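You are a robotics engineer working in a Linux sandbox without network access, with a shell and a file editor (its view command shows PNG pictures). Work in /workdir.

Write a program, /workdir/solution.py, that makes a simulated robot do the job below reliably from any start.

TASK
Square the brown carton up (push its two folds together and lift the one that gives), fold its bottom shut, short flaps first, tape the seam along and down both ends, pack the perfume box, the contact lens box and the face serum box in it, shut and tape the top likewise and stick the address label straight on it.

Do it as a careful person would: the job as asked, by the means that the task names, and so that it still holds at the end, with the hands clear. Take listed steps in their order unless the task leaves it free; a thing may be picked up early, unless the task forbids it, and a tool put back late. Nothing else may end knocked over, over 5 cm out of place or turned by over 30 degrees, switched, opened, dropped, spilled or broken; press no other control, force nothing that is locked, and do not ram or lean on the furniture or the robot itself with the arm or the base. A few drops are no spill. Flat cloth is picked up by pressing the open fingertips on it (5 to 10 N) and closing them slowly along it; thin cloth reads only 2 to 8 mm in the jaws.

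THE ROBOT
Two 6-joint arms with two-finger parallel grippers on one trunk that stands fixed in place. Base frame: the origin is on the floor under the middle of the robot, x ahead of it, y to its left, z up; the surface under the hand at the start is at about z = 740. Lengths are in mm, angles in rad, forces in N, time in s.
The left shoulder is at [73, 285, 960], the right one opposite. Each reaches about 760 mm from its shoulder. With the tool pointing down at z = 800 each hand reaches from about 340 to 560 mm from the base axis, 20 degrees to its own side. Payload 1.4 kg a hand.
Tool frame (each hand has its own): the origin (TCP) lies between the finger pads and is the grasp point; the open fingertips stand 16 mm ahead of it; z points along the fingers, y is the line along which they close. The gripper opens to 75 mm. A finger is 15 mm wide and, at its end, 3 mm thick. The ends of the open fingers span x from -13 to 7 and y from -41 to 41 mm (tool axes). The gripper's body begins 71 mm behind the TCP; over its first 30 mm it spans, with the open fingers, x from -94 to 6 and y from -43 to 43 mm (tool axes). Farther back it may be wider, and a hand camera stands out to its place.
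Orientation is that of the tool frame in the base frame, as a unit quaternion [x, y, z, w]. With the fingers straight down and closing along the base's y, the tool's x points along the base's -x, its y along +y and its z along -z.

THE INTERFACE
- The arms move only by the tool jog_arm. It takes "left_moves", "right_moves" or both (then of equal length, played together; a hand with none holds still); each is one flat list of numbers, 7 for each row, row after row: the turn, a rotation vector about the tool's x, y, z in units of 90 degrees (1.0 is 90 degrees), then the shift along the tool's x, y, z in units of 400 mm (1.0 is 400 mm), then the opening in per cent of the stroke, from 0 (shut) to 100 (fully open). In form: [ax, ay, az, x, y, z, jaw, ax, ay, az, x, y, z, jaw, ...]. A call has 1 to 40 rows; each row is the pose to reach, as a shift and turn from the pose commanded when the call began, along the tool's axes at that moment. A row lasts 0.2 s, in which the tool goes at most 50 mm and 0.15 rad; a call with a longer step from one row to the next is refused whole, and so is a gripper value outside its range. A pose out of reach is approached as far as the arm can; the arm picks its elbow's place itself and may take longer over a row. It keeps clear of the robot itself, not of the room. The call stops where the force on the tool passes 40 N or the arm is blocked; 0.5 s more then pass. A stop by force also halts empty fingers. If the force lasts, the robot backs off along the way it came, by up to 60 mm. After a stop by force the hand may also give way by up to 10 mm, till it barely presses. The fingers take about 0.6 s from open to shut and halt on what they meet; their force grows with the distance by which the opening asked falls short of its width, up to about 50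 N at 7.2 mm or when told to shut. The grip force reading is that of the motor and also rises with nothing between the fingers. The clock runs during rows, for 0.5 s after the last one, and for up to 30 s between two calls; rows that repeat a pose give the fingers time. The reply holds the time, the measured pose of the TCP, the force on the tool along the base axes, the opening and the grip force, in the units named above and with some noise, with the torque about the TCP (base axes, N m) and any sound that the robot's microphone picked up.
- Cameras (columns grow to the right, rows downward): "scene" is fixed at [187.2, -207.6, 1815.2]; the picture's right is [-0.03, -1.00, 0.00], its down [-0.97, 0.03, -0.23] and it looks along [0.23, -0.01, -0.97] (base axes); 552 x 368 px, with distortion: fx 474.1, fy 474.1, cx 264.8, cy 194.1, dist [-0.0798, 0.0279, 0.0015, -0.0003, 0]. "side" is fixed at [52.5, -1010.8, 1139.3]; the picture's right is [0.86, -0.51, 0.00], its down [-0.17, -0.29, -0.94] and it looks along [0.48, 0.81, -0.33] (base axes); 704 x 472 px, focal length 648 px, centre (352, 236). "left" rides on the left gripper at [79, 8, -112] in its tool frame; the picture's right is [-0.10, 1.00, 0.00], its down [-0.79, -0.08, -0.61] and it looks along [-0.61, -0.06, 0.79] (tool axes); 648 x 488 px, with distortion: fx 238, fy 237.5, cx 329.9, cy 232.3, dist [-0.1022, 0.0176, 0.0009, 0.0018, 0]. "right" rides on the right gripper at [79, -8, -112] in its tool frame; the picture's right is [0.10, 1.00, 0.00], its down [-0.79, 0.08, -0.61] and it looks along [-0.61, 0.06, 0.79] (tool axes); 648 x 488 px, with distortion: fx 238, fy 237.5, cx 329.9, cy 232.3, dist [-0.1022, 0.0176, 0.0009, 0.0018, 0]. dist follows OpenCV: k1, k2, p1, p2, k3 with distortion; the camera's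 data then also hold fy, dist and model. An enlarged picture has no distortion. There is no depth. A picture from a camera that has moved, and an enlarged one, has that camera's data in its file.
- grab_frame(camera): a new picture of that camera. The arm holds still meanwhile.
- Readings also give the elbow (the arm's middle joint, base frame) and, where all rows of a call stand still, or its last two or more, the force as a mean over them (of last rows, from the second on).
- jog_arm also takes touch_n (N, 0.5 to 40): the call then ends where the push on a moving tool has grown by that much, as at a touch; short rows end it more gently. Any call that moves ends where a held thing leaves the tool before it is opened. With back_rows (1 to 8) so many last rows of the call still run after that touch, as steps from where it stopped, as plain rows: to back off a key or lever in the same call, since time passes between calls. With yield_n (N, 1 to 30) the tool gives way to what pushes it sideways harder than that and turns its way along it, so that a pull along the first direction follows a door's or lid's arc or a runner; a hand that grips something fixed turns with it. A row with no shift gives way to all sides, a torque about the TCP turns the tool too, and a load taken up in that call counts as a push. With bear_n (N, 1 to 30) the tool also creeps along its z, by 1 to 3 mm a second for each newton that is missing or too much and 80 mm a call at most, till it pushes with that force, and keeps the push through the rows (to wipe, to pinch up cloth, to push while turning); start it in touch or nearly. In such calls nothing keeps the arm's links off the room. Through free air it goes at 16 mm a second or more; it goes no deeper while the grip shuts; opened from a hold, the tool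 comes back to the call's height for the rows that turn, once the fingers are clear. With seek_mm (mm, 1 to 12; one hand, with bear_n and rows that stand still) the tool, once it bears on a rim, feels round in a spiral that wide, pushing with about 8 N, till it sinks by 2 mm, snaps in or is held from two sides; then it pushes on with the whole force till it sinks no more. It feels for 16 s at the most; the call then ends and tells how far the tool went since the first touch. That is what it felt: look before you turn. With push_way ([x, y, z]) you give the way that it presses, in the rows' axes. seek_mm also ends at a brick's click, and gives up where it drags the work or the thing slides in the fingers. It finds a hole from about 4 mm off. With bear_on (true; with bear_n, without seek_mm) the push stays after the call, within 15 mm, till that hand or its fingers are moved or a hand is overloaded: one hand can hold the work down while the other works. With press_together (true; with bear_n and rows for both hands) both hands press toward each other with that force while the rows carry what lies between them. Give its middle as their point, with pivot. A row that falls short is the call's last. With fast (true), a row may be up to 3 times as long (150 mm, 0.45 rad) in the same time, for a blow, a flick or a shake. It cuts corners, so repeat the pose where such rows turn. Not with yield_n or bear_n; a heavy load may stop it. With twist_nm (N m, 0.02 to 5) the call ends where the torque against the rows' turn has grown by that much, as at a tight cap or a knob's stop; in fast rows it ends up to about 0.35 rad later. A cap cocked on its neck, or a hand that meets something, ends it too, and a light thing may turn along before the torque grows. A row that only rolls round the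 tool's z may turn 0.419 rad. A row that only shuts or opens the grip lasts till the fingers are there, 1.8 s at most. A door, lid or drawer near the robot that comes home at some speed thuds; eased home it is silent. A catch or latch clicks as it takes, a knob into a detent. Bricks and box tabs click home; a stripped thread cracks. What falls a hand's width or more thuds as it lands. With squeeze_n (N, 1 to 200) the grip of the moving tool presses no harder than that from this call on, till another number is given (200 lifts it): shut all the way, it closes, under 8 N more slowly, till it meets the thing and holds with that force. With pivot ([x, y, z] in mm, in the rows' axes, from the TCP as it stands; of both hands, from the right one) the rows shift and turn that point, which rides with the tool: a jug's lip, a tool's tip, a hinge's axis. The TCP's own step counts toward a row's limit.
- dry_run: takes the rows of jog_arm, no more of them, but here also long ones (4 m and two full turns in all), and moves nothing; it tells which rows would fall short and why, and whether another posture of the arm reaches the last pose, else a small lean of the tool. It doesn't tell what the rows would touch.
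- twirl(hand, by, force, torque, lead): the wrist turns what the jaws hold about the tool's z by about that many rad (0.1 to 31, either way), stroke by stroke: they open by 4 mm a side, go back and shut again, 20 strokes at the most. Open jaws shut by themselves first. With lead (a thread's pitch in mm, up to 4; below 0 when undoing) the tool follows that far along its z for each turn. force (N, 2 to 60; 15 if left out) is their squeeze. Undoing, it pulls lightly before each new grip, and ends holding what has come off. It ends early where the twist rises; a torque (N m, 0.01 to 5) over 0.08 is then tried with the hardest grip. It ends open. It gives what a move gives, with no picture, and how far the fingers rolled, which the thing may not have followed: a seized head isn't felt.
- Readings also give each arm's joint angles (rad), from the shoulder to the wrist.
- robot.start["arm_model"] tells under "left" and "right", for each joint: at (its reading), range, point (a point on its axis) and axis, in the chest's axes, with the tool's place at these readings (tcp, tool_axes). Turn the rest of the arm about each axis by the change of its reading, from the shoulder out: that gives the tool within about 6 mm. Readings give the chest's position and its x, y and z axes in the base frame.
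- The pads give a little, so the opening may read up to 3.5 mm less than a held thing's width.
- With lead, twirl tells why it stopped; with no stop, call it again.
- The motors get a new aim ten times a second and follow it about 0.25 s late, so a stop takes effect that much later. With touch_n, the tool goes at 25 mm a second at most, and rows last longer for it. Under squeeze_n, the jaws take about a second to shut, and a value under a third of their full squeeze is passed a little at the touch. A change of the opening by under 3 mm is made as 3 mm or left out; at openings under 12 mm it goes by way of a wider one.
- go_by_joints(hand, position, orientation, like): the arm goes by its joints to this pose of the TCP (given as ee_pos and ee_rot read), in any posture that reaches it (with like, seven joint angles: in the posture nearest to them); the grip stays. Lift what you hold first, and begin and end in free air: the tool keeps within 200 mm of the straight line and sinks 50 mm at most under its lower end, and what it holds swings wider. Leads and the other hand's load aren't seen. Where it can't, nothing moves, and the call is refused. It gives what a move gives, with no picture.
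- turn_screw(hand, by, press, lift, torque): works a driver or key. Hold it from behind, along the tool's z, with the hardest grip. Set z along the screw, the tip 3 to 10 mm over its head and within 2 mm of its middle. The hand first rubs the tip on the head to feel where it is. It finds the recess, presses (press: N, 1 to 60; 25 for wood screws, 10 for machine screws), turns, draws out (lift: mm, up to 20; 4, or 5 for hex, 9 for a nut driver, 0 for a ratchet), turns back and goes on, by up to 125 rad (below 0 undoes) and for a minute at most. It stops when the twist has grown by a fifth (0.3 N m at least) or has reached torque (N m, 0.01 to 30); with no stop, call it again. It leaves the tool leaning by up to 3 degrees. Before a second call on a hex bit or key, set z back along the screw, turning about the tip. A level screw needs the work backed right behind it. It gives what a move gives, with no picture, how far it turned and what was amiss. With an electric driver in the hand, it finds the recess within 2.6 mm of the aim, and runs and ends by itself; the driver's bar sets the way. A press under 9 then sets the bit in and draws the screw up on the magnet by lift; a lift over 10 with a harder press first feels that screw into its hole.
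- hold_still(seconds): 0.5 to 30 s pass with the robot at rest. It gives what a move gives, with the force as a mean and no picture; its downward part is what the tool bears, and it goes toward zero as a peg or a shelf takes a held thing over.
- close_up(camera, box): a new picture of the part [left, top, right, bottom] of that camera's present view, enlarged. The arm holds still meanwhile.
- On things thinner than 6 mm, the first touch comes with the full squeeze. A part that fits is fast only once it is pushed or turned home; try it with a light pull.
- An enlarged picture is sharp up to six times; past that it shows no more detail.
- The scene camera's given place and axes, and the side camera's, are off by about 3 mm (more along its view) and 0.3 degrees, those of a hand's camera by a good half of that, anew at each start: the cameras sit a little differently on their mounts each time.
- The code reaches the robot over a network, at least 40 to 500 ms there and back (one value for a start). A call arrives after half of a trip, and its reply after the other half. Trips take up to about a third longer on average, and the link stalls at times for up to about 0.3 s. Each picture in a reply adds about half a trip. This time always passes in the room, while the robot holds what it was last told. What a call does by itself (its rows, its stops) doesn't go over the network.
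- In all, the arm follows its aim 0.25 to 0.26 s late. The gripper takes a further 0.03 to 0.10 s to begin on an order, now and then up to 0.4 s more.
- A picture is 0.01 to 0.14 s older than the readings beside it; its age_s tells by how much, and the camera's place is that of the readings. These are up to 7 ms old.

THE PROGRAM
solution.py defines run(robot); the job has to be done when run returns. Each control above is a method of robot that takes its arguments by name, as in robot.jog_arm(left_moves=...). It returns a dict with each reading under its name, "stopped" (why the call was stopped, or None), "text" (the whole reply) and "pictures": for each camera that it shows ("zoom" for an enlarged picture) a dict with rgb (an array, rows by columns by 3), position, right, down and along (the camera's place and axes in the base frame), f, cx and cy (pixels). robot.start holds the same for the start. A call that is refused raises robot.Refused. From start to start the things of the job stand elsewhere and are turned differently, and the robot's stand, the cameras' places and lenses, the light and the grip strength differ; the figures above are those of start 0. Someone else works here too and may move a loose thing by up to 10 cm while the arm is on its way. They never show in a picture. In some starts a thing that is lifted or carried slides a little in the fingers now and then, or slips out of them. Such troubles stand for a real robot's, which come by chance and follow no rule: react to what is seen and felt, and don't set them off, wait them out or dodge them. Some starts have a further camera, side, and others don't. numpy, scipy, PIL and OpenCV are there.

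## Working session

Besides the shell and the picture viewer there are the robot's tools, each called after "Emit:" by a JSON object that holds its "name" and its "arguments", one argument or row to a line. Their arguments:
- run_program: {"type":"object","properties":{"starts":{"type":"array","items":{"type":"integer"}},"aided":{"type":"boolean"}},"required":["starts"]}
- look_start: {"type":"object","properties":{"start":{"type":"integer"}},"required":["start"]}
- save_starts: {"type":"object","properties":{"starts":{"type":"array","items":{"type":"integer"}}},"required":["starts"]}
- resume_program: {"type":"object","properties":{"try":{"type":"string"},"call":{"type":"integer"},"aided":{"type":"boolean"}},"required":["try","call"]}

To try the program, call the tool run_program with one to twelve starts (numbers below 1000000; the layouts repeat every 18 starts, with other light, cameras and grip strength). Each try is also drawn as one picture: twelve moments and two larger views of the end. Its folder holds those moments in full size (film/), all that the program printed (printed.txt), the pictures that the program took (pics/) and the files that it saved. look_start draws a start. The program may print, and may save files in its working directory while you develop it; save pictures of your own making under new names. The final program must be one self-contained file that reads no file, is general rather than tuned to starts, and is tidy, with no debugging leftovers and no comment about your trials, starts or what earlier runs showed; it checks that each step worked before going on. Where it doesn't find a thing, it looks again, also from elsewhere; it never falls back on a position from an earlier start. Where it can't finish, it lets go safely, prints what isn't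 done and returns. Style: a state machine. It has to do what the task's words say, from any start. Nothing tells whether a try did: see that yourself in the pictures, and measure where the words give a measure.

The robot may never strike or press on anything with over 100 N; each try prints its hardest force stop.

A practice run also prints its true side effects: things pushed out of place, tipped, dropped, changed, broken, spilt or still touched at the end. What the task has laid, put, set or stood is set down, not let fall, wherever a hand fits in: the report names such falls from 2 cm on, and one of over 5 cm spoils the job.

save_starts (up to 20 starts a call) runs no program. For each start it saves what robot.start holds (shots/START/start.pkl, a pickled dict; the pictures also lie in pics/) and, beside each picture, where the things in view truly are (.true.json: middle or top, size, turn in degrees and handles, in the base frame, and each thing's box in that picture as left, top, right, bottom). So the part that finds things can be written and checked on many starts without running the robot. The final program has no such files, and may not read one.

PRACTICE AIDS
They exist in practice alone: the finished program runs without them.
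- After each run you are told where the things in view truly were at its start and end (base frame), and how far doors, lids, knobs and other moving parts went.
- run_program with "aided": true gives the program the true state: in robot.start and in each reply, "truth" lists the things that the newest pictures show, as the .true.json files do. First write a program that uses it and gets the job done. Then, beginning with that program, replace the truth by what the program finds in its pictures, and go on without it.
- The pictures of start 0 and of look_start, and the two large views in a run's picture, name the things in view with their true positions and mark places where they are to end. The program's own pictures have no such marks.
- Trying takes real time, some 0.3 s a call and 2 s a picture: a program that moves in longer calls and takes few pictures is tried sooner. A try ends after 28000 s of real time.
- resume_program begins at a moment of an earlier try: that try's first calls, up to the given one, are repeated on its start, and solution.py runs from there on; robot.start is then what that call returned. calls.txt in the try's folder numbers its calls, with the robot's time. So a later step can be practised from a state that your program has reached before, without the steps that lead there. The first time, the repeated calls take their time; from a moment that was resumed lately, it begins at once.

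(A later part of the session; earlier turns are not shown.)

```bash
cd /workdir; cat dev/kin.py dev/body.py dev/carton.py dev/arms.py
```

```text
import numpy as np
import cv2
from scipy.optimize import least_squares
from scipy.spatial.transform import Rotation as Rot

# ---------------------------------------------------------------- geometry

X, Y, Z = np.eye(3)
DEG = np.pi / 180
LEFT, RIGHT = "left", "right"


def vec(*a):
    return np.array(a, float)


def unit(v):
    v = np.asarray(v, float)
    return v / np.linalg.norm(v)


def wrap(a):
    return (a + np.pi) % (2 * np.pi) - np.pi


def rot(axis, angle):
    return cv2.Rodrigues(unit(axis) * angle)[0]


def rotvec(R):
    return Rot.from_matrix(R).as_rotvec()


def pose(R, p):
    T = np.eye(4)
    T[:3, :3], T[:3, 3] = R, p
    return T


def inv(T):
    return pose(T[:3, :3].T, -T[:3, :3].T @ T[:3, 3])


def apply(T, p):
    return np.asarray(p, float) @ T[:3, :3].T + T[:3, 3]


def shifted(T, d):
    return pose(T[:3, :3], T[:3, 3] + d)


def turned(T, axis, angle, about):
    R = rot(axis, angle)
    return pose(R @ T[:3, :3], about + R @ (T[:3, 3] - about))


def frame(z, x):
    """Axes with the given z, and x as near to the given one as can be."""
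    z = unit(z)
    x = unit(x - z * np.dot(x, z))
    return np.column_stack([x, np.cross(z, x), z])


def blend(A, B, s):
    R = A[:3, :3] @ cv2.Rodrigues(rotvec(A[:3, :3].T @ B[:3, :3]) * s)[0]
    return pose(R, A[:3, 3] + s * (B[:3, 3] - A[:3, 3]))


def apart(A, B):
    """Distance and angle between two poses."""
    c = (np.trace(A[:3, :3].T @ B[:3, :3]) - 1) / 2
    return np.linalg.norm(A[:3, 3] - B[:3, 3]), np.arccos(np.clip(c, -1, 1))


# ---------------------------------------------------------------- arm model

SIDE = {LEFT: 1.0, RIGHT: -1.0}
MOUNT = {LEFT: vec(60, 300, 960), RIGHT: vec(60, -300, 960)}
SHOULDER, UPPER, FORE, WRIST, HAND, OFFSET, BEND = 20.0, 264.0, 252.2, 74.0, 166.3, 44.0, 0.2402
Q_LOW = vec(-2.583, -1.536, 0.035, -1.536, 0.035, -2.059)
Q_HIGH = vec(3.019, 2.059, 3.054, 1.536, 3.107, 2.059)


def chain(hand, q):
    """Tool pose, joint points and joint axes at the six joint angles q."""
    s = SIDE[hand]
    radial = vec(np.cos(q[0]), -s * np.sin(q[0]), 0)
    normal = vec(-radial[1], radial[0], 0)

    def way(a):
        return radial * np.sin(a) + Z * np.cos(a)

    p1 = MOUNT[hand] + SHOULDER * radial
    p2 = p1 + UPPER * way(q[1])
    p3 = p2 + FORE * way(q[1] + q[2] - BEND)
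    pitch = q[1] + q[2] + q[3]
    p4 = p3 + WRIST * way(pitch)
    back = way(pitch + np.pi / 2)
    z = way(pitch) * np.sin(q[4]) - s * normal * np.cos(q[4])
    side = vec(z[1] * back[2] - z[2] * back[1], z[2] * back[0] - z[0] * back[2], z[0] * back[1] - z[1] * back[0])
    x = back * np.cos(q[5]) - s * side * np.sin(q[5])
    y = side * np.cos(q[5]) + s * back * np.sin(q[5])
    T = pose(np.column_stack([x, y, z]), p4 + HAND * z + OFFSET * x)
    return T, np.array([MOUNT[hand], p1, p2, p3, p4, p4]), np.array([-s * Z, normal, normal, normal, -s * back, -s * z])


def solve(hand, T):
    """Joint angles for a tool pose (elbow up), and how far they are from their ends (rad; below 0: out of reach)."""
    s = SIDE[hand]
    x, z = T[:3, 0], T[:3, 2]
    w = T[:3, 3] - HAND * z - OFFSET * x - MOUNT[hand]
    yaw = np.arctan2(w[1], w[0])
    radial = vec(np.cos(yaw), np.sin(yaw), 0)
    normal = vec(-radial[1], radial[0], 0)
    pitch = np.arctan2(z @ radial, z[2]) % (2 * np.pi)
    r = w @ radial - SHOULDER - WRIST * np.sin(pitch)
    h = w[2] - WRIST * np.cos(pitch)
    c = (r * r + h * h - UPPER ** 2 - FORE ** 2) / (2 * UPPER * FORE)
    elbow = np.arccos(np.clip(c, -1, 1))
    q1 = np.arctan2(r, h) - np.arctan2(FORE * np.sin(elbow), UPPER + FORE * np.cos(elbow))
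    q2 = elbow + BEND
    back = radial * np.cos(pitch) - Z * np.sin(pitch)
    q5 = np.arctan2(s * (T[:3, 1] @ back), x @ back)
    q = vec(-s * yaw, q1, q2, wrap(pitch - q1 - q2), np.arccos(np.clip(-s * (z @ normal), -1, 1)), q5)
    stretch = elbow - 0.3 if c < 1 else -0.3 - (c - 1)
    return q, min(np.min(q - Q_LOW), np.min(Q_HIGH - q), stretch)

# ---------------------------------------------------------------- shapes and clearance

TABLE = 740.0
TIP = vec(0, 0, 16)
# Balls (x, y, z, radius) in the tool frame; a finger's y counts from its inner face.
FINGER = np.array([
    (3, 1.5, 14, 2), (-6, 1.5, 14, 2), (2, 3, 0, 4), (-10, 3, 4, 3), (-21, 3, -2, 3), (0, 6, -15, 6), (-17, 5, -16, 6),
    (-34, 4, -16, 4), (-2, 9, -32, 8), (-22, 8, -33, 9), (-48, 5, -31, 5), (-3, 17, -50, 9), (-25, 12, -50, 11),
    (-48, 8, -49, 9), (-66, 5, -43, 6), (-82, 4, -50, 6), (-98, 3, -53, 6)], float)
PALM = np.array(
    [(x, y, -74, 13) for x in (-6, -31, -57, -83) for y in (-31, 0, 31)]
    + [(-44, 0, z, 31) for z in (-95, -118, -142, -166)] + [(-84, 0, -96, 16)]
    + [(x, 0, -122, 8) for x in (-5, 15, 35, 55)] + [(85, 0, -120, 23)], float)


def hand_balls(gap):
    one = FINGER + vec(0, gap / 2, 0, 0)
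    return np.vstack([one, one * vec(1, -1, 1, 1), PALM])


def arm_balls(hand, q):
    _, p, axes = chain(hand, q)
    away = SIDE[hand] * axes[4]
    balls = [np.r_[p[4] + 46 * away, 34], np.r_[(p[3] + p[4]) / 2 + 30 * away, 32], np.r_[p[3], 42]]
    balls += [np.r_[p[2] + s * (p[3] - p[2]), 42] for s in (0, 0.2, 0.4, 0.6, 0.8)]
    return np.array(balls)


def balls_at(hand, T, gap, load=None):
    """The balls of hand, load and arm with the tool at T, in the base frame."""
    b = hand_balls(gap) if load is None else np.vstack([hand_balls(gap), load])
    return np.vstack([np.column_stack([apply(T, b[:, :3]), b[:, 3]]), arm_balls(hand, solve(hand, T)[0])])


def box_distance(T, half, balls):
    d = np.abs((balls[:, :3] - T[:3, 3]) @ T[:3, :3]) - half
    return np.linalg.norm(np.maximum(d, 0), axis=1) + np.minimum(d.max(1), 0) - balls[:, 3]


def clearance(balls, boxes):
    return min([box_distance(T, half, balls).min() for T, half in boxes], default=999.0)


def ball_clearance(a, b):
    return (np.linalg.norm(a[:, None, :3] - b[None, :, :3], axis=2) - a[:, None, 3] - b[None, :, 3]).min()


def block(x, y, yaw, size, foot=TABLE):
    """An upright box as (pose of its middle, half sizes)."""
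    return pose(rot(Z, yaw), (x, y, foot + size[2] / 2)), np.array(size, float) / 2

# ---------------------------------------------------------------- the opened carton

LONG, WIDE, BOARD, FLAP = 210.0, 150.0, 3.6, 76.8
BOTTOM, LID = -1, 1
WALL_HALF, FLAP_HALF = (50.4, 46.8), (102.5, 72.0)
HALF = vec(LONG / 2 + BOARD, WALL_HALF[0] + BOARD / 2, WIDE / 2 + BOARD)


class Carton:
    """Pose and shape. Its frame: origin in the middle, x along the long walls, y toward the lid, z from wall 0 to wall 2.

    Walls 0 and 2 are the long ones, 1 (at +x) and 3 the short ones. skew is the angle between walls 0 and 3;
    flaps[end][wall] is 0 in line with the wall and 90 degrees when shut.
    """

    def __init__(self, T, skew=np.pi / 2, flaps=None):
        self.T, self.skew = T, skew
        self.flaps = {end: np.zeros(4) if flaps is None else np.array(flaps[end], float) for end in (BOTTOM, LID)}

    def copy(self, T=None):
        return Carton(self.T if T is None else T, self.skew, self.flaps)

    def wall(self, i):
        """The middle of a wall's board, its direction round the carton and its outward normal, in the carton's frame."""
        slant = vec(np.cos(self.skew), 0, np.sin(self.skew))
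        along = (X, slant, -X, -slant)[i]
        out = vec(along[2], 0, -along[0])
        middle = (-WIDE / 2 * slant, LONG / 2 * X, WIDE / 2 * slant, -LONG / 2 * X)[i]
        return middle + BOARD / 2 * out, along, out

    def flap(self, end, i, angle=None):
        """The middle of a flap's crease, the crease's direction, the flap's direction and its outer normal."""
        middle, along, out = self.wall(i)
        a = self.flaps[end][i] if angle is None else angle
        return (middle + end * WALL_HALF[i % 2] * Y, along,
                end * Y * np.cos(a) - out * np.sin(a), out * np.cos(a) + end * Y * np.sin(a))

    def panels(self):
        """Walls, bottom flaps and lid flaps as boxes in the base frame."""
        boxes = []
        for i in range(4):
            middle, along, out = self.wall(i)
            boxes.append((pose(np.column_stack([along, np.cross(out, along), out]), middle),
                          vec((LONG, WIDE)[i % 2] / 2, WALL_HALF[i % 2], BOARD / 2)))
        for end in (BOTTOM, LID):
            for i in range(4):
                crease, along, way, out = self.flap(end, i)
                boxes.append((pose(np.column_stack([along, np.cross(out, along), out]), crease + way * FLAP / 2),
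                              vec(FLAP_HALF[i % 2], FLAP / 2, BOARD / 2)))
        return [(self.T @ T, half) for T, half in boxes]

# ---------------------------------------------------------------- moving the arms

HANDS = (LEFT, RIGHT)
OTHER = {LEFT: RIGHT, RIGHT: LEFT}
STROKE = 75.0
TRUNK = block(40, 0, 0, (190, 720, 160), foot=TABLE)
TOP = pose(np.eye(3), (900, 0, TABLE - 50)), vec(780, 1500, 50)


class Trouble(Exception):
    """A step can't go on as planned."""


def down(yaw=0.0, pitch=0.0, roll=0.0):
    """Tool axes pointing down, turned by yaw; the fingers lean outward by pitch and to the left by roll (degrees)."""
    return rot(Z, yaw * DEG) @ rot(Y, -pitch * DEG) @ rot(X, roll * DEG) @ np.diag([-1.0, 1, -1])


def placed(R, point, on_tool=TIP):
    """The tool pose with axes R that puts a point of the tool at a given place."""
    return pose(R, np.asarray(point, float) - R @ np.asarray(on_tool, float))


class Arms:
    """Both arms, in true poses: what the motors read is corrected by each arm's joint offsets and shift."""

    def __init__(self, robot):
        self.robot, self.reading = robot, robot.start
        self.fix = {h: np.zeros(9) for h in HANDS}
        self.sent = {h: self.raw(h) for h in HANDS}
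        self.jaw = {h: 100.0 for h in HANDS}
        self.load = {h: None for h in HANDS}
        self.random = np.random.default_rng(0)

    def raw(self, hand):
        return pose(Rot.from_quat(self.reading[hand + "_ee_rot"]).as_matrix(), self.reading[hand + "_ee_pos"])

    def joints(self, hand):
        return np.delete(np.array(self.reading[hand + "_joint angles"], float), 2)

    def true(self, hand, T, fix=None):
        fix = self.fix[hand] if fix is None else fix
        return shifted(chain(hand, solve(hand, T)[0] + fix[:6])[0], fix[6:])

    def solve(self, hand, T):
        """The motors' angles for a true pose, and their distance from the joints' ends."""
        q, margin = solve(hand, shifted(T, -self.fix[hand][6:]))
        own = q - self.fix[hand][:6]
        return own, min(margin, np.min(own - Q_LOW), np.min(Q_HIGH - own))

    def forward(self, hand, q):
        return shifted(chain(hand, q + self.fix[hand][:6])[0], self.fix[hand][6:])

    def at(self, hand):
        return self.true(hand, self.raw(hand))

    def aim(self, hand):
        return self.true(hand, self.sent[hand])

    def gap(self, hand):
        return float(self.reading[hand + "_finger_gap"])

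    def force(self, hand):
        return np.array(self.reading.get(hand + "_mean force", self.reading[hand + "_wrist_force"]), float)

    def balls(self, hand, T=None, gap=None):
        T = self.at(hand) if T is None else T
        return balls_at(hand, T, self.gap(hand) if gap is None else gap, self.load[hand])

    def rest(self, seconds=0.5):
        self.reading = self.robot.hold_still(seconds=seconds)

    def play(self, paths, jaws=None, **options):
        """Plays true poses as rows. Returns why it was stopped, or None."""
        self.jaw.update(jaws or {})
        count = max(map(len, paths.values()))
        raws = {}
        for hand, path in paths.items():
            solved = [self.solve(hand, T) for T in path]
            if min(margin for _, margin in solved) < 0:
                raise Trouble(f"the {hand} hand can't reach that far")
            raws[hand] = [chain(hand, q)[0] for q, _ in solved]
            raws[hand] += raws[hand][-1:] * (count - len(path))
        for first in range(0, count, 40):
            rows = {}
            for hand, path in raws.items():
                steps = [inv(self.sent[hand]) @ T for T in path[first:first + 40]]
                rows[hand + "_moves"] = [float(v) for D in steps
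                                         for v in (*rotvec(D[:3, :3]) / (np.pi / 2), *D[:3, 3] / 400, self.jaw[hand])]
            self.reading = self.robot.jog_arm(**rows, **options)
            stopped = self.reading["stopped"]
            for hand, path in raws.items():
                self.sent[hand] = self.raw(hand) if stopped else path[:first + 40][-1]
            if stopped:
                return stopped
        return None

    def follow(self, ways, speed=150.0, spin=0.5, jaws=None, **options):
        """Takes each hand from its aim through its poses, all in step, setting off and arriving gently."""
        count = max(map(len, ways.values()))
        ways = {h: [self.aim(h)] + list(w) + list(w[-1:]) * (count - len(w)) for h, w in ways.items()}
        times = [0.0]
        for i in range(count):
            need = 1e-4
            for hand, way in ways.items():
                far, turn = apart(way[i], way[i + 1])
                swing = np.abs(self.solve(hand, way[i])[0] - self.solve(hand, way[i + 1])[0]).max()
                need = max(need, far / min(speed, 220), turn / min(spin, 0.65), swing / 0.8)
            times.append(times[-1] + need)
        rows = int(np.ceil(times[-1] / 0.2)) + (1 if times[-1] > 0.4 else 0)
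        pace = np.ones(rows)
        pace[[0, -1]] = 0.5
        moments = np.interp(np.cumsum(pace) / pace.sum() * times[-1], times, np.arange(count + 1))
        legs = np.minimum(moments.astype(int), count - 1)
        paths = {h: [blend(w[i], w[i + 1], m - i) for i, m in zip(legs, moments)] for h, w in ways.items()}
        return self.play(paths, jaws, **options)

    def move(self, hand, *way, **options):
        return self.follow({hand: way}, **options)

    def shift(self, hand, by, **options):
        return self.move(hand, shifted(self.aim(hand), np.asarray(by, float)), **options)

    def grip(self, hand, opening, **options):
        """Opens or shuts the fingers to so many mm."""
        return self.play({hand: [self.aim(hand)]}, {hand: float(np.clip(opening / STROKE * 100, 0, 100))}, **options)

    def settle(self, goals, within=0.6, tries=3):
        """Trims the aims till the hands are read at their goals."""
        for _ in range(tries):
            off = {h: T for h, T in goals.items()
                   if apart(T, self.at(h))[0] > within or apart(T, self.at(h))[1] > within / 100}
            if not off:
                return
            self.follow({h: [T @ inv(self.at(h)) @ self.aim(h)] for h, T in off.items()})

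    def room(self, hand, T, boxes, others, gap=None):
        """How far hand, load and arm stay from the boxes, the table, the trunk and the other arm's balls."""
        balls = self.balls(hand, T, gap)
        return min(clearance(balls, boxes + [TOP, TRUNK]), ball_clearance(balls, others) - 10)

    def route(self, hand, goal, boxes, keep=20.0):
        """Poses that lead the hand by its joints to the goal, clear of everything."""
        others = self.balls(OTHER[hand])
        start = self.aim(hand)
        (first, _), (last, margin) = self.solve(hand, start), self.solve(hand, goal)
        if margin < 0:
            raise Trouble(f"the {hand} hand can't reach that far")
        ends = [(T, self.room(hand, T, boxes, others)) for T in (start, goal)]

        def poses(a, b):
            n = int(np.abs(b - a).max() / 0.05) + 1
            return [self.forward(hand, a + (b - a) * (i + 1) / n) for i in range(n)]

        def clear(a, b):
            way = poses(a, b)
            for T in way[len(way) // 2::2] + way[::2]:
                need = min([keep] + [room - 2 + 0.15 * apart(T, end)[0] for end, room in ends])
                if self.room(hand, T, boxes, others) < need:
                    return False
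            return True

        def lifted(T, q):
            ups = [self.solve(hand, shifted(T, dz * Z + dx * X)) for dz in (60, 130, 210, 300) for dx in (0, -60)]
            return [q] + [up for up, margin in ups if margin > 0.02 and clear(q, up)]

        def length(stops):
            return sum(np.abs(b - a).max() for a, b in zip(stops[:-1], stops[1:]))

        def joined(stops):
            return [T for a, b in zip(stops[:-1], stops[1:]) for T in poses(a, b)]

        if clear(first, last):
            return poses(first, last)
        outs, ins = lifted(start, first), lifted(goal, last)
        for stops in sorted(([first, a, b, last] for a in outs for b in ins), key=length):
            if clear(stops[1], stops[2]):
                return joined(stops)
        for attempt in range(150):
            a, b = outs[self.random.integers(len(outs))], ins[self.random.integers(len(ins))]
            via = np.clip((a + b) / 2 + self.random.normal(0, 0.25 + attempt / 200, 6), Q_LOW + 0.15, Q_HIGH - 0.15)
            same = np.abs(self.solve(hand, self.forward(hand, via))[0] - via).max() < 1e-3
            way = joined([first, a, via, b, last]) if same and clear(a, via) and clear(via, b) else None
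            if way and min(self.solve(hand, T)[1] for T in way) > 0:
                return way
        raise Trouble(f"no clear way for the {hand} hand")

    def travel(self, hand, goal, boxes, keep=20.0, speed=220.0, spin=0.65, jaws=None):
        stopped = self.follow({hand: self.route(hand, goal, boxes, keep)}, speed, spin, jaws)
        if stopped:
            raise Trouble(f"the {hand} hand was stopped on its way: {stopped}")
```

```bash
cd /workdir; cat dev/cam.py dev/eyes.py dev/moves.py dev/rig.py dev/x_flip.py dev/exp0.py dev/off.py v.py
```

```text
# ---------------------------------------------------------------- pictures

# Colours as (log red/green, log green/blue) against the table's white, and how far they may stray.
BROWN, PINK, BLUE, GREEN = (0.21, 0.31, 0.15), (0.31, -0.12, 0.17), (-0.55, -0.37, 0.3), (-0.26, 0.15, 0.15)
RED, AMBER = (0.95, 0.05, 0.4), (0.45, 0.9, 0.35)


class View:
    """A picture with its camera."""

    def __init__(self, data, T=None, white=None):
        self.rgb = np.ascontiguousarray(data["rgb"])
        self.f = vec(data["f"], data.get("fy", data["f"]))
        self.c = vec(data["cx"], data["cy"]) - 0.5
        self.dist = np.zeros(5) if data.get("dist") is None else np.array(data["dist"], float)
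        self.T = pose(frame(data["along"], np.array(data["right"])), data["position"]) if T is None else T
        self.size = self.rgb.shape[1::-1]
        self.white = self.table_white() if white is None else white
        self.level = cv2.GaussianBlur(self.rgb.astype(np.float32), (0, 0), 0.8) / self.white.astype(np.float32)
        logs = np.log(self.level + 0.02)
        self.chroma = logs[..., :2] - logs[..., 1:]
        self.grey = self.level.mean(2)
        self.hidden = self.mount = None

    def table_white(self):
        """The colour of the table top: the commonest bright, nearly grey one."""
        px = self.project(grid(vec(200, -750, TABLE), 8 * X, 8 * Y, 70, 150).reshape(-1, 3))
        px = px[self.inside(px)].round().astype(int)
        rgb = cv2.blur(self.rgb, (3, 3)).astype(float) + 1
        c = rgb[px[:, 1], px[:, 0]] if len(px) > 500 else rgb[::4, ::4].reshape(-1, 3)
        c = c[c[:, 1] > 0.7 * np.percentile(c[:, 1], 90)]
        chroma = np.log(c[:, :2] / c[:, 1:])
        grey = (np.abs(chroma - (0.02, 0.1)) < (0.13, 0.19)).all(1)
        return np.median(c[grey] if grey.sum() > 30 else c, 0)

    def mask(self, colour):
        return (np.linalg.norm(self.chroma - np.float32(colour[:2]), axis=2) < colour[2]) & (self.grey > 0.12)

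    def project(self, points, T=None):
        T = self.T if T is None else T
        p = (np.asarray(points, float) - T[:3, 3]) @ T[:3, :3]
        depth = np.maximum(p[..., 2], 1.0)
        x, y = np.clip(p[..., 0] / depth, -4, 4), np.clip(p[..., 1] / depth, -4, 4)
        k1, k2, p1, p2, k3 = self.dist
        r2 = x * x + y * y
        k = 1 + r2 * (k1 + r2 * (k2 + r2 * k3))
        u = x * k + 2 * p1 * x * y + p2 * (r2 + 2 * x * x)
        v = y * k + p1 * (r2 + 2 * y * y) + 2 * p2 * x * y
        return np.stack([u, v], -1) * self.f + self.c

    def rays(self, pixels):
        K = np.array([[self.f[0], 0, self.c[0]], [0, self.f[1], self.c[1]], [0, 0, 1]])
        px = np.asarray(pixels, float).reshape(-1, 1, 2)
        xy = cv2.undistortPointsIter(px, K, self.dist, None, None, (cv2.TERM_CRITERIA_COUNT, 30, 0))[:, 0]
        return np.column_stack([xy, np.ones(len(xy))]) @ self.T[:3, :3].T

    def on_level(self, pixels, z):
        d = self.rays(pixels)
        return self.T[:3, 3] + d * ((z - self.T[2, 3]) / d[:, 2])[:, None]

    def inside(self, px, margin=0):
        return np.all((px >= margin) & (px <= np.array(self.size) - 1 - margin), -1)

    def at(self, image, px):
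        px = px.astype(np.float32)
        return cv2.remap(image, px[..., 0], px[..., 1], cv2.INTER_LINEAR)

    def sample(self, image, points):
        return self.at(image, self.project(points))

    def tint(self, colour):
        """How much of a colour each pixel has; grey and black give none."""
        way = vec(colour[0], colour[1]) / (colour[0] ** 2 + colour[1] ** 2)
        return ((self.chroma @ way) * self.grey).astype(np.float32)


def grid(origin, du, dv, nu, nv):
    """Points of a plane as rows and columns."""
    return origin + np.arange(nu)[None, :, None] * du + np.arange(nv)[:, None, None] * dv


class Plan:
    """The table seen from above at some height, made from one picture."""

    def __init__(self, view, z, step=2.0, low=(120, -850), high=(800, 520)):
        self.view, self.step, self.origin = view, step, vec(low[0], low[1], z)
        points = grid(self.origin, step * X, step * Y, int((high[0] - low[0]) / step), int((high[1] - low[1]) / step))
        self.px = view.project(points)
        self.seen = view.inside(self.px, 1)

    def of(self, image):
        return self.view.at(image.astype(np.float32), self.px)

    def patches(self, mask, least, close=5):
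        """The points of each patch of at least so many square mm, the largest first."""
        m = (self.of(mask) > 0.5).astype(np.uint8)
        m = cv2.morphologyEx(m, cv2.MORPH_OPEN, np.ones((2, 2), np.uint8), anchor=(0, 0))
        m = cv2.morphologyEx(m, cv2.MORPH_CLOSE, np.ones((close, close), np.uint8))
        _, labels, stats, _ = cv2.connectedComponentsWithStats(m)
        order = [i for i in np.argsort(-stats[:, 4]) if i and stats[i, 4] * self.step ** 2 >= least]
        return [np.argwhere(labels == i)[:, ::-1] * self.step + self.origin[:2] for i in order]


def rectangle(points):
    """Middle, direction of the long side, length and width of the least rectangle round some points."""
    middle, (a, b), angle = cv2.minAreaRect(points.astype(np.float32))
    return vec(*middle), angle * DEG + (np.pi / 2 if b > a else 0), max(a, b), min(a, b)


def edge_points(corners, step=5.0):
    """Points along a line of corners, with the line's direction at each."""
    points, along = [], []
    for a, b in zip(corners[:-1], corners[1:]):
        a, b = np.array(a, float), np.array(b, float)
        n = max(1, int(np.linalg.norm(b - a) / step))
        points.append(a + ((np.arange(n) + 0.5) / n)[:, None] * (b - a))
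        along.append(np.tile(unit(b - a), (n, 1)))
    return np.vstack(points), np.vstack(along)


def find_edges(view, T, image, points, along, outward, reach, least):
    """Where the image falls off most, across each edge point and within reach (pixels) of it."""
    px = view.project(points, T)
    tangent = view.project(points + along, T) - px
    tangent /= np.linalg.norm(tangent, axis=1)[:, None] + 1e-9
    normal = tangent[:, ::-1] * (1, -1)
    normal *= np.sign(((view.project(points + outward, T) - px) * normal).sum(1))[:, None]
    steps = np.arange(-reach - 1.5, reach + 1.51, 0.25)
    across = px[:, None] + steps[None, :, None] * normal[:, None]
    line = view.at(image, across)
    fall = line[:, :-12] - line[:, 12:]
    fall[~(view.inside(across[:, :-12], 1) & view.inside(across[:, 12:], 1))] = 0
    best = (fall * (1 - 0.3 * np.abs(steps[6:-6]) / reach)).argmax(1)
    found = px + normal * steps[best + 6][:, None]
    return found, normal, fall[np.arange(len(best)), best] > least


def own_hand(view, gap):
    """The pixels of a hand's picture that its own fingers and body cover."""
    mask = np.zeros(view.size[::-1], np.uint8)
    for sign in (1, -1):
        finger = np.array([(7, -1, 18), (7, 5, 18), (-11, -1, 18), (-11, 5, 18), (7, -1, -62), (7, 30, -62),
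                           (-60, -1, -40), (-60, 20, -62)], float)
        finger[:, 1] = sign * (finger[:, 1] + gap / 2)
        cv2.fillConvexPoly(mask, cv2.convexHull(view.project(finger, view.mount).astype(np.int32)), 1)
    palm = np.array([(x, y, z) for x in (8, -95) for y in (-66, 66) for z in (-56, -86)] + [(-15, 30, -200), (-15, -30, -200)])
    cv2.fillConvexPoly(mask, cv2.convexHull(view.project(palm, view.mount).astype(np.int32)), 1)
    return cv2.dilate(mask, np.ones((7, 7), np.uint8)) > 0


def nudged(T, x):
    return T @ pose(cv2.Rodrigues(np.asarray(x[:3], float))[0], x[3:6])

# ---------------------------------------------------------------- cameras and calibration

PARK = {LEFT: pose(down(40), (260, 520, 1000)), RIGHT: pose(down(-40), (260, -520, 1000))}
FIX_SPREAD = np.r_[np.full(6, 2.5 * DEG), 10, 10, 6]
MODEL_SPREAD = np.r_[np.full(3, 0.25 * DEG), np.full(3, 1.2)]


class Eyes:
    """Takes pictures and gives each its camera's true pose."""

    def __init__(self, robot, arms):
        self.robot, self.arms = robot, arms
        pictures = robot.start["pictures"]
        self.mount = {h: inv(arms.raw(h)) @ View(pictures[h]).T for h in HANDS}
        self.lens = {name: View(pictures[name]) for name in (*HANDS, "scene")}
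        self.white = {}

    def look(self, camera):
        reply = self.robot.grab_frame(camera=camera)
        data = reply["pictures"][camera]
        if camera not in HANDS:
            view = View(data)
            self.white[camera] = view.white
            return view
        raw = View(data, white=np.ones(3)).T @ inv(self.mount[camera])
        view = View(data, self.arms.true(camera, raw) @ self.mount[camera])
        view.raw, view.mount = raw, self.mount[camera]
        view.hidden = own_hand(view, self.arms.gap(camera))
        return view

    def zoom(self, point, radius):
        """An enlarged scene picture round a point."""
        lens = self.lens["scene"]
        middle = lens.project(point)
        half = radius * lens.f[0] / np.linalg.norm(lens.T[:3, 3] - point) * vec(1.3, 1)
        box = np.r_[np.maximum(middle - half, 0), np.minimum(middle + half, lens.size)]
        reply = self.robot.close_up(camera="scene", box=[int(v) for v in box])
        return View(reply["pictures"]["zoom"], white=self.white["scene"])

    def viewpoints(self, hand, middle, boxes, count=7):
        """Poses from which the hand's camera sees a point, unlike enough to tell all joint offsets apart."""
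        arms, others = self.arms, self.arms.balls(OTHER[hand])
        choices = []
        for _ in range(4000):
            R = down(*arms.random.uniform((-100, -40, -55), (100, 40, 55)))
            sight = R @ unit(vec(-0.33, 0, 1.0))
            T = placed(R, middle - sight * arms.random.uniform(250, 360), self.mount[hand][:3, 3])
            if sight[2] < -0.6 and 200 < T[0, 3] < 540 and arms.solve(hand, T)[1] > 0.15:
                if arms.room(hand, T, boxes, others) > 60:
                    choices.append((T, self.sensitivity(hand, T)))
            if len(choices) == 60:
                break
        known, chosen = np.eye(9), []
        for _ in range(min(count, len(choices))):
            T, J = choices.pop(int(np.argmax([np.linalg.slogdet(known + J.T @ J)[1] for _, J in choices])))
            known += J.T @ J
            chosen.append(T)
        return sorted(chosen, key=lambda T: arms.solve(hand, T)[0][5])

    def sensitivity(self, hand, T):
        base = self.arms.true(hand, T, np.zeros(9)) @ self.mount[hand]
        moved = [self.arms.true(hand, T, step) @ self.mount[hand] for step in np.diag(FIX_SPREAD) / 10]
        return np.array([difference(base, M) / MODEL_SPREAD for M in moved]).T * 10

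    def calibrate(self, hand, sights):
        """Fits the arm's offsets to sights: (tool pose read, camera pose seen, that fit's normal matrix).

        Returns each sight's misfit.
        """
        spreads = [np.linalg.inv(normal / 9 + 1e-6 * np.eye(6)) + np.diag(MODEL_SPREAD ** 2) for _, _, normal in sights]
        weights = [np.linalg.inv(np.linalg.cholesky(spread)) for spread in spreads]

        def misses(x):
            rows = [weight @ difference(seen, self.arms.true(hand, raw, x * FIX_SPREAD) @ self.mount[hand])
                    for (raw, seen, _), weight in zip(sights, weights)]
            return np.concatenate(rows + [x])

        fit = least_squares(misses, self.arms.fix[hand] / FIX_SPREAD, loss="soft_l1", f_scale=2.0)
        self.arms.fix[hand] = fit.x * FIX_SPREAD
        return np.linalg.norm(fit.fun[:-9].reshape(-1, 6), axis=1)


def difference(A, B):
    """The turn and shift that lead from A to B, in A's axes."""
    D = inv(A) @ B
    return np.r_[rotvec(D[:3, :3]), D[:3, 3]]

# ---------------------------------------------------------------- choosing postures

def score(arms, hand, steps, gap, enough=25.0, beat=-np.inf):
    """The least of reach margin (in half degrees) and clearance (mm) over steps: (pose, boxes to avoid, boxes the tip may touch)."""
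    worst = enough
    for T, _, _ in steps:
        worst = min(worst, arms.solve(hand, T)[1] / DEG * 2)
        if worst <= beat:
            return worst
    for T, avoid, touch in steps:
        balls = arms.balls(hand, T, gap)
        depth = (balls[:, :3] - T[:3, 3]) @ T[:3, 2] + balls[:, 3]
        hind = balls[(depth < -12) | (np.arange(len(balls)) >= 2 * len(FINGER))]
        worst = min(worst, clearance(balls, avoid + [TRUNK]), clearance(hind, touch + [TOP]))
        if worst <= beat:
            break
    return worst


def best(arms, hand, options, steps, gap, enough=25.0):
    """The first option whose steps have enough room, else the one with most."""
    top, chosen = -np.inf, None
    for option in options:
        value = score(arms, hand, steps(option), gap, enough, top)
        if value > top:
            top, chosen = value, option
        if top >= enough:
            break
    return chosen, top

import pickle, time, os, glob
np.set_printoptions(precision=1,suppress=True,linewidth=200)
import sys,types
_m=types.ModuleType("sol");sys.modules["sol"]=_m
for _c in(View,Carton): setattr(_m,_c.__name__,_c);_c.__module__="sol"
_log=open('log.txt','w')
def log(*a): print(*a,file=_log,flush=True)
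class Spy:
    """counts calls, keeps the truth, logs unusual reply text"""
    def __init__(s,r): s.r=r;s.n=0;s.start=r.start;s.truth=r.start.get('truth',[]);s.Refused=r.Refused;s.t=0
    def __getattr__(s,k):
        def f(**kw):
            s.n+=1
            r=getattr(s.r,k)(**kw)
            if r.get('truth'): s.truth=r['truth']
            s.t=r.get('time',s.t)
            if k in('jog_arm','hold_still','go_by_joints'):
                for l in r['text'].split('\n'):
                    if l.strip() and not l.startswith(('left_','right_','time','chest','left joints','right joints')): log(f'   TEXT[{s.n}]',l[:230])
            return r
        return f
_k=[0]
def keep(view,name):
    _k[0]+=1
    im=(view.rgb if hasattr(view,'rgb') else view)[:,:,::-1].copy();cv2.putText(im,name,(5,22),0,.7,(0,255,255),2)
    cv2.imwrite(f'v{_k[0]:03d}_{name}.png',im)
class Rig:
    def __init__(s,robot,resume=None):
        s.r=Spy(robot)
        if resume:
            d=pickle.load(open(glob.glob(f'/workdir/runs/{resume[0]}_*/{resume[1]}.ck')[0],'rb'))
            s.a=Arms.__new__(Arms);s.a.__dict__.update(d['a']);s.a.robot=s.r
            s.e=Eyes.__new__(Eyes);s.e.__dict__.update(d['e']);s.e.robot=s.r;s.e.arms=s.a
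            s.r.n,s.m=d['n'],d['m']
        else:
            s.a=Arms(s.r);s.e=Eyes(s.r,s.a);s.m={}
            if 'side' in robot.start['pictures']: s.m['side']=View(robot.start['pictures']['side'])
    def ck(s,name):
        s.a.rest()
        cut=lambda o:{k:v for k,v in o.__dict__.items() if k not in('robot','arms')}
        pickle.dump(dict(a=cut(s.a),e=cut(s.e),n=s.r.n,m=s.m),open(name+'.ck','wb'));print('CK',name,s.r.n);log('CK',name,s.r.n)
    def show(s,tag,hs=HANDS,F=None):
        for h in hs:
            M=s.a.at(h);C=s.a.aim(h);R=np.eye(3) if F is None else F[:3,:3]
            p=apply(M,TIP) if F is None else apply(inv(F)@M,TIP)
            log(f"{tag} t={s.r.t} {h[0]} tip",p,'dp',(M[:3,3]-C[:3,3])@R,'dr',rotvec(M[:3,:3]@C[:3,:3].T)@R/DEG,'F',s.a.force(h)@R,'gap',s.a.gap(h))
    def zoom(s,cam,at,r,name=None):
        if cam in HANDS:
            v=s.e.lens[cam];T=s.a.at(cam)@s.e.mount[cam]
        else:
            v=s.m['side'] if cam=='side' else s.e.lens[cam];T=v.T
        c=v.project(np.array(at,float),T);k=r*v.f[0]/np.linalg.norm(T[:3,3]-at);w,h=v.size
        b=[max(0,c[0]-k*1.5),max(0,c[1]-k),min(w,c[0]+k*1.5),min(h,c[1]+k)]
        if b[2]-b[0]<8 or b[3]-b[1]<8: b=[0,0,w,h]
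        p=s.r.close_up(camera=cam,box=[int(x) for x in b])['pictures']['zoom']
        if name: keep(p['rgb'],name)
        return p
    def pic(s,cam,name=None):
        v=s.e.look(cam)
        if name: keep(v,name)
        return v
    def things(s): return {t['name'].replace('brown carton','c'):t for t in s.r.truth}
    def angles(s,tag='',cam='scene'):
        if cam: s.r.grab_frame(camera=cam)
        T=s.things();c=T.get('c',{})
        log(tag,'carton',c.get('centre'),c.get('yaw'),c.get('tilt'),' '.join(sorted(f"{''.join(w[0] for w in k.split()[1:3])}={t['now']:.0f}" for k,t in T.items() if 'now' in t)))
        return T
    def setup(s):
        a,e=s.a,s.e
        boxes=[block(500,0,0,(700,1600,80))]
        for h in HANDS:
            try: a.travel(h,PARK[h],boxes)
            except Trouble as x: log(x);a.travel(OTHER[h],PARK[OTHER[h]],boxes);a.travel(h,PARK[h],boxes)
        v=e.look('scene');C=guess_flat(v);s.m['scene']=v
        C,sh=fit_flat(e.zoom(apply(C,(75,0,10)),190),C);log('flat',C[:3,3],sh)
        s.m['C']=C;s.m['things']=s.angles('',None);mid=apply(C,(75,0,10))
        for h in HANDS:
            sights=[]
            for T in e.viewpoints(h,mid,boxes):
                a.travel(h,T,boxes);v=e.look(h)
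                seen,share,N=fit_camera(v,C)
                if share>0.3: sights.append((v.raw,seen,N));e.calibrate(h,sights)
            log(h,len(sights),e.calibrate(h,sights),a.fix[h][:6]/DEG,a.fix[h][6:])
            a.travel(h,PARK[h],boxes)
    def boxes(s,skip=()):
        out=[]
        for k,t in s.m['things'].items():
            if k in skip or 'size' not in t or 'centre' not in t or k=='c': continue
            out.append((pose(rot(Z,t['yaw']*DEG),t['centre']),np.array(t['size'])/2+0.5))
        return out
    def carton(s,tag=None,cams=('scene','side')):
        """true carton state from the aid"""
        T={}
        for c in cams: s.r.grab_frame(camera=c);T.update(s.things())
        s.seen=T
        K=s.m['K'].copy() if 'K' in s.m else Carton(np.eye(4))
        N=('front','right','back','left')
        th=[T[k]['now'] for k in('c left wall','c right wall') if k in T]+[180-T[k]['now'] for k in('c back wall',) if k in T]
        if th: K.skew=np.mean(th)*DEG
        names=['c']+[f'c {n} wall' for n in N[1:]];miss=[]
        for end,w in((BOTTOM,'bottom'),(LID,'top')):
            for i,n in enumerate(N):
                k=f'c {n} {w} flap';names.append(k)
                if k in T: K.flaps[end][i]=T[k]['now']*DEG
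                else: miss.append(n[0]+w[0])
        P=[(b[0][:3,3],T[k]['centre']) for b,k in zip(K.copy(np.eye(4)).panels(),names) if k in T]
        A,B=(np.array(x,float) for x in zip(*P));R=Rot.align_vectors(B-B.mean(0),A-A.mean(0))[0].as_matrix()
        K.T=pose(R,B.mean(0)-R@A.mean(0));err=np.abs(apply(K.T,A)-B).max();s.m['K']=K
        if tag is not None: log(f'{tag} t={s.r.t} at',K.T[:3,3],'x',np.round(R[:,0]*100).astype(int),'y',np.round(R[:,1]*100).astype(int),f'skew {K.skew/DEG:.0f} B',np.round(K.flaps[BOTTOM]/DEG).astype(int),'L',np.round(K.flaps[LID]/DEG).astype(int),f'e{err:.0f}',' '.join(miss))
        return K
def flip(g,K,goal,boxes,squeeze=7.,lift=60.):
    a=g.a
    S=np.linspace(0,1,9)
    def carried(s):
        T=blend(K.T,goal,s);low=min((B[2,3]-np.abs(B[2,:3])@h) for B,h in K.copy(T).panels())
        return shifted(T,Z*(TABLE-low+22*min(1,4*s,4*(1-s))))
    Ts=[carried(s) for s in S];Ks=[K.copy(T).panels() for T in Ts]
    side={h:np.sign(K.T[1,0])*SIDE[h] for h in HANDS}
    def rel(h,beta,e,sx,out):
        n=-side[h]*X;ev=vec(0,np.cos(e*DEG),np.sin(e*DEG));z=n*np.cos(beta*DEG)+ev*np.sin(beta*DEG)
        R=frame(z,ev*sx);c=vec(5 if R[:,0]@n>0 else -8,0,16)
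        return placed(R,K.wall(1 if side[h]>0 else 3)[0]-n*(1.8+out),c)
    def path(h,o,out):
        H=rel(h,*o,out)
        if h==LEFT: return [T@H for T in Ts]
        c=apply(inv(H),K.wall(1 if side[h]>0 else 3)[0]+side[h]*X*(1.8+out))
        R0=Ts[0][:3,:3]
        return [placed(between(R0[:,0],T[:3,0])@R0@H[:3,:3],apply(T@H,c),c) for T in Ts]
    opts=[(b,e,sx) for b in(30,20,40,50) for e in range(0,360,10) for sx in(1,-1)]
    ch={}
    for h,gap in((LEFT,60),(RIGHT,0)):
        ch[h],v=best(a,h,opts,lambda o:[(T,boxes,P) for T,P in zip(path(h,o,0),Ks)],gap,22);log('flip',h,ch[h],round(v,1))
        a.travel(h,path(h,ch[h],30)[0],boxes+K.panels(),jaws={h:gap/.75})
    pre={h:path(h,ch[h],6)[0] for h in HANDS};a.follow({h:[pre[h]] for h in HANDS},speed=60);a.settle(pre)
    a.follow({h:path(h,ch[h],-squeeze)[:1] for h in HANDS},speed=25);g.show('squeezed')
    g.zoom(LEFT,apply(a.at(LEFT),TIP),70,'l');g.zoom('scene',K.T[:3,3],170,'s')
    for i in range(1,9):
        a.follow({h:path(h,ch[h],-squeeze)[i:i+1] for h in HANDS},speed=50,spin=.3)
        if i<4: g.show(str(i));g.zoom(LEFT,apply(a.at(LEFT),TIP),70,'l');g.zoom('side',Ts[i][:3,3],130,'s')
        N=g.carton(str(i))
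        if apart(N.T,Ts[i])[0]>25: raise SystemExit
    a.follow({h:path(h,ch[h],35)[-1:] for h in HANDS},speed=30)
    return g.carton('flipped')
def between(p,q):
    c=np.cross(p,q);s=np.linalg.norm(c)
    return np.eye(3) if s<1e-6 else rot(c,np.arctan2(s,p@q))
def standing(x,y,yaw,up,xsign=-1):
    ux=rot(Z,yaw*DEG)@(xsign*Y);return pose(np.column_stack([ux,up*Z,np.cross(ux,up*Z)]),(x,y,TABLE+127))
def run(robot):
    g=Rig(robot,('018','f'));K=g.carton('start')
    K=flip(g,K,standing(370,-120,0,-1),g.boxes());g.pic('side','S');g.ck('g')
import sys,pickle,json,glob,os
exec(open('/workdir/dev/kin.py').read()); exec(open('/workdir/dev/cam.py').read())
np.set_printoptions(precision=1,suppress=True,linewidth=200)
from PIL import Image
def loadpic(path):
    d=json.load(open(path.replace('.png','.json')));d['rgb']=np.array(Image.open(path).convert('RGB'));return d
def truth(i):
    T={}
    for f in glob.glob(f'/workdir/shots/{i}/pics/*.true.json'):
        for t in json.load(open(f))['things']: T[t['name']]=t
    return T
def save(name,rgb): cv2.imwrite(name,np.ascontiguousarray(rgb[:,:,::-1]))
def tile(ims,n,size=None):
    if size: ims=[cv2.resize(i,size,interpolation=cv2.INTER_AREA) for i in ims]
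    ims=list(ims)+[np.zeros_like(ims[0])]*(-len(ims)%n)
    return np.vstack([np.hstack(ims[i:i+n]) for i in range(0,len(ims),n)])
exec(open('/workdir/dev/body.py').read())
def down(yaw=0.,pitch=0.,roll=0.): return rot(Z,yaw*DEG)@rot(Y,-pitch*DEG)@rot(X,roll*DEG)@np.diag([-1.,1,-1])
def tip(R,p,off=(0,0,16)): return pose(R,np.array(p,float)-R@np.array(off,float))
exec(open('/workdir/dev/flat.py').read())
exec(open('/workdir/dev/arms.py').read());exec(open('/workdir/dev/eyes.py').read())
exec(open('/workdir/dev/carton.py').read())
exec(open('/workdir/dev/moves.py').read())
#!/usr/bin/env python3
# v.py [run] [cols] [width] [pattern]: montage of saved v*.png of a run + log
import sys,glob,cv2,numpy as np
runs=sorted(glob.glob('/workdir/runs/*'))
r=runs[-1] if len(sys.argv)<2 or sys.argv[1]=='-' else glob.glob(f'/workdir/runs/{sys.argv[1]}_*')[0]
n=int(sys.argv[2]) if len(sys.argv)>2 else 3
w=int(sys.argv[3]) if len(sys.argv)>3 else 480
fs=sorted(glob.glob(r+'/v'+(sys.argv[4] if len(sys.argv)>4 else '')+'*.png'))
if fs:
    ims=[cv2.resize(cv2.imread(f),(w,w*2//3),interpolation=cv2.INTER_AREA) for f in fs]
    ims=[(255*(i/255.)**0.75).astype(np.uint8) for i in ims]
    ims+=[np.zeros_like(ims[0])]*(-len(ims)%n)
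    cv2.imwrite('/tmp/a.png',np.vstack([np.hstack(ims[i:i+n]) for i in range(0,len(ims),n)]))
if len(sys.argv)<=4: print(r);print(open(r+'/log.txt').read())
```

View /workdir/start0/pics/000_side.png

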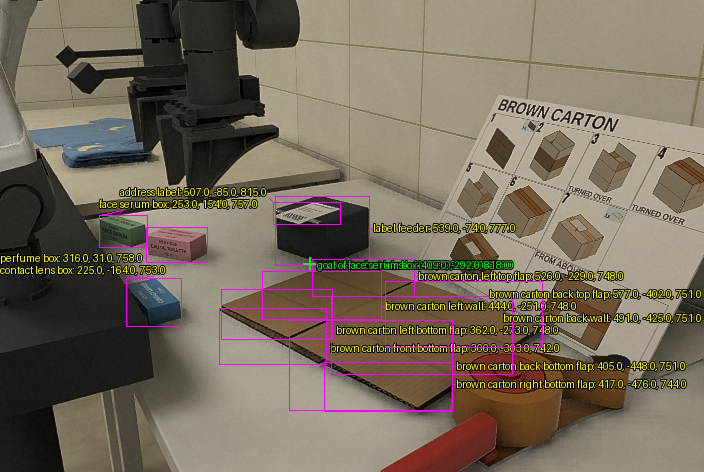

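View /workdir/start0/pics/000_scene.png

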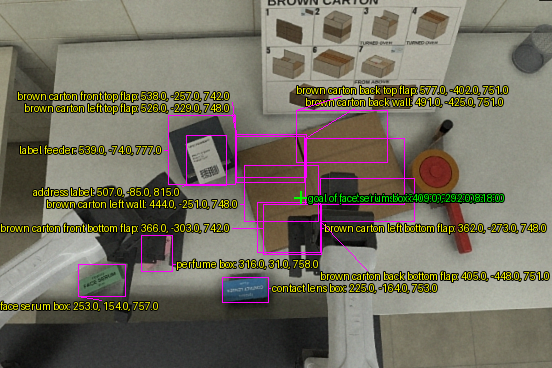

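```bash
cd /workdir; ./v.py 019 2 640; tail -5 runs/019_start8/calls.txt | cut -c1-300; cat shots/8/pics/000_scene.true.json | head -c 3500
```

```text
/workdir/runs/019_start8
start t=0 at [ 334.3 -115.2  818.6] x [ 20 -98   0] y [98 20  0] skew 88 B [0 0 0 0] L [0 0 0 0] e1 
flip left (30, 300, 1) 11.2
flip right (40, 270, -1) 22
squeezed t=164.8 l tip [317.2  -3.5 807.3] dp [-0.1  7.2 -5.2] dr [1.6 0.6 1.1] F [-2.3  7.9  3.4] gap 59.4
squeezed t=164.8 r tip [ 356.6 -220.9  811.5] dp [ 1.7 -2.8 -3. ] dr [-0.7 -1.   0.1] F [ 4.  -6.8 -2.7] gap 0.0
1 t=166.8 l tip [322.3  -3.5 841.3] dp [-0.5  7.4 -8.2] dr [2.3 0.8 1.5] F [-3.9  4.8  0. ] gap 59.4
1 t=166.8 r tip [ 358.  -222.2  844.2] dp [ 1.  -2.9 -4.3] dr [-1.7 -0.8  0.8] F [ 0.7 -2.9 -3.3] gap 0.0
1 t=166.8 at [ 333.  -109.9  818.6] x [ 19 -98   0] y [98 19  0] skew 88 B [0 0 0 0] L [0 0 0 0] e1 

167 166.8 s jog_arm
168 167.0 s close_up
169 167.2 s close_up
170 167.3 s grab_frame
171 167.5 s grab_frame
{"time_s": 0.0, "things": [{"name": "brown carton", "centre": [340.0, -108.0, 742.0], "size": [210.0, 101.0, 4.0], "yaw": -79.0, "tilt": 0, "foot_top_z": [740.0, 743.0]}, {"name": "perfume box", "centre": [357.0, 194.0, 758.0], "size": [88.0, 46.0, 36.0], "yaw": 119.0, "tilt": 0, "foot_top_z": [740.0, 776.0], "box": [125, 190, 162, 222]}, {"name": "brown carton inside", "top": [296.0, -117.0, 818.0], "size": [198.0, 138.0], "yaw": -79.0}, {"name": "contact lens box", "centre": [272.0, 184.0, 753.0], "size": [96.0, 44.0, 26.0], "yaw": 95.0, "tilt": 0, "foot_top_z": [740.0, 766.0], "box": [130, 225, 168, 247]}, {"name": "face serum box", "centre": [526.0, 264.0, 757.0], "size": [92.0, 34.0, 34.0], "yaw": -100.0, "tilt": 0, "foot_top_z": [740.0, 774.0], "box": [111, 146, 138, 161]}, {"name": "address label", "centre": [535.0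, 101.0, 815.0], "size": [60.0, 100.0, 0.0], "yaw": -118.0, "tilt": 0, "foot_top_z": [814.0, 816.0], "box": [153, 119, 187, 158]}, {"name": "brown carton left wall", "centre": [334.0, -79.0, 748.0], "moves": "turns", "axis": [-0.98, -0.2, 0.0], "pivot": [349.0, -152.0, 749.0], "now": 2.0, "shut_open": [90.0, 0.0], "box": [211, 193, 269, 230]}, {"name": "brown carton left bottom flap", "centre": [251.0, -96.0, 748.0], "handles": [[227.0, -125.0, 749.0]], "moves": "turns", "axis": [0.2, -0.98, 0.03], "pivot": [288.0, -88.0, 748.0], "now": 0.0, "shut_open": [90.0, 0.0], "box": [220, 215, 276, 255]}, {"name": "brown carton front bottom flap", "centre": [253.0, -126.0, 742.0], "handles": [[217.0, -99.0, 742.0]], "moves": "turns", "axis": [-0.2, 0.98, 0.0], "pivot": [291.0, -119.0, 742.0], "now": 0.0, "shut_open": [90.0, 0.0], "box": [228, 216, 297, 256]}, {"name": "brown carton left top flap", "centre": [417.0, -62.0, 748.0], "handles": [[447.0, -56.0, 748.0]], "moves": "turns", "axis": [-0.2, 0.98, -0.03], "pivot": [380.0, -70.0, 748.0], "now": 0.0, "shut_open": [90.0, 0.0], "box": [205, 167, 240, 199]}, {"name": "brown carton back wall", "centre": [370.0, -255.0, 751.0], "moves": "turns", "axis": [-0.98, -0.2, 0.0], "pivot": [391.0, -358.0, 749.0], "now": 178.0, "shut_open": [90.0, 0.0], "box": [265, 163, 340, 216]}, {"name": "brown carton front top flap", "centre": [427.0, -91.0, 742.0], "handles": [[456.0, -85.0, 742.0]], "moves": "turns", "axis": [0.2, -0.98, 0.0], "pivot": [390.0, -98.0, 742.0], "now": 0.0, "shut_open": [90.0, 0.0]}, {"name": "brown carton back bottom flap", "centre": [283.0, -273.0, 751.0], "handles": [[261.0, -312.0, 751.0]], "moves": "turns", "axis": [0.2, -0.98, 0.0], "pivot": [320.0, -265.0, 751.0], "now": 0.0, "shut_open": [90.0, 0.0], "box": [271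, 196, 347, 241]}, {"name": "brown carton right wall", "centre": [376.0, -285.0, 744.0], "moves": "turns", "axis": [-0.98, -0.2, 0.0], "pivot": [361.0, -211.0, 743.0], "now": 2.0, "shut_open": [90.0, 0.0]}, {"name": "brown carton right bottom flap", "centre": [293.0, -302.0, 744.0], "handles": [[259.0, -284.0, 744.0]], "moves": "turns", "axis": [-0.2, 0.98, -0.03], "pivot": [330.0, -294.0, 744.0], "now": -0.0, "shut_open": [90.0, 0.0]}, {"name": "brown carton back top flap", "centre": [457.0, -238.0, 751.0], "handles": [[486.0, -232.0, 751.0]], "moves": "turns", "axis": [-0.2, 0.98, 0.0], "pivot": [420.0, -245.0, 751.0], "now": 0.0, "shut_open": [90.0, 0.0], "box": [285, 140, 328, 172]}]}
```

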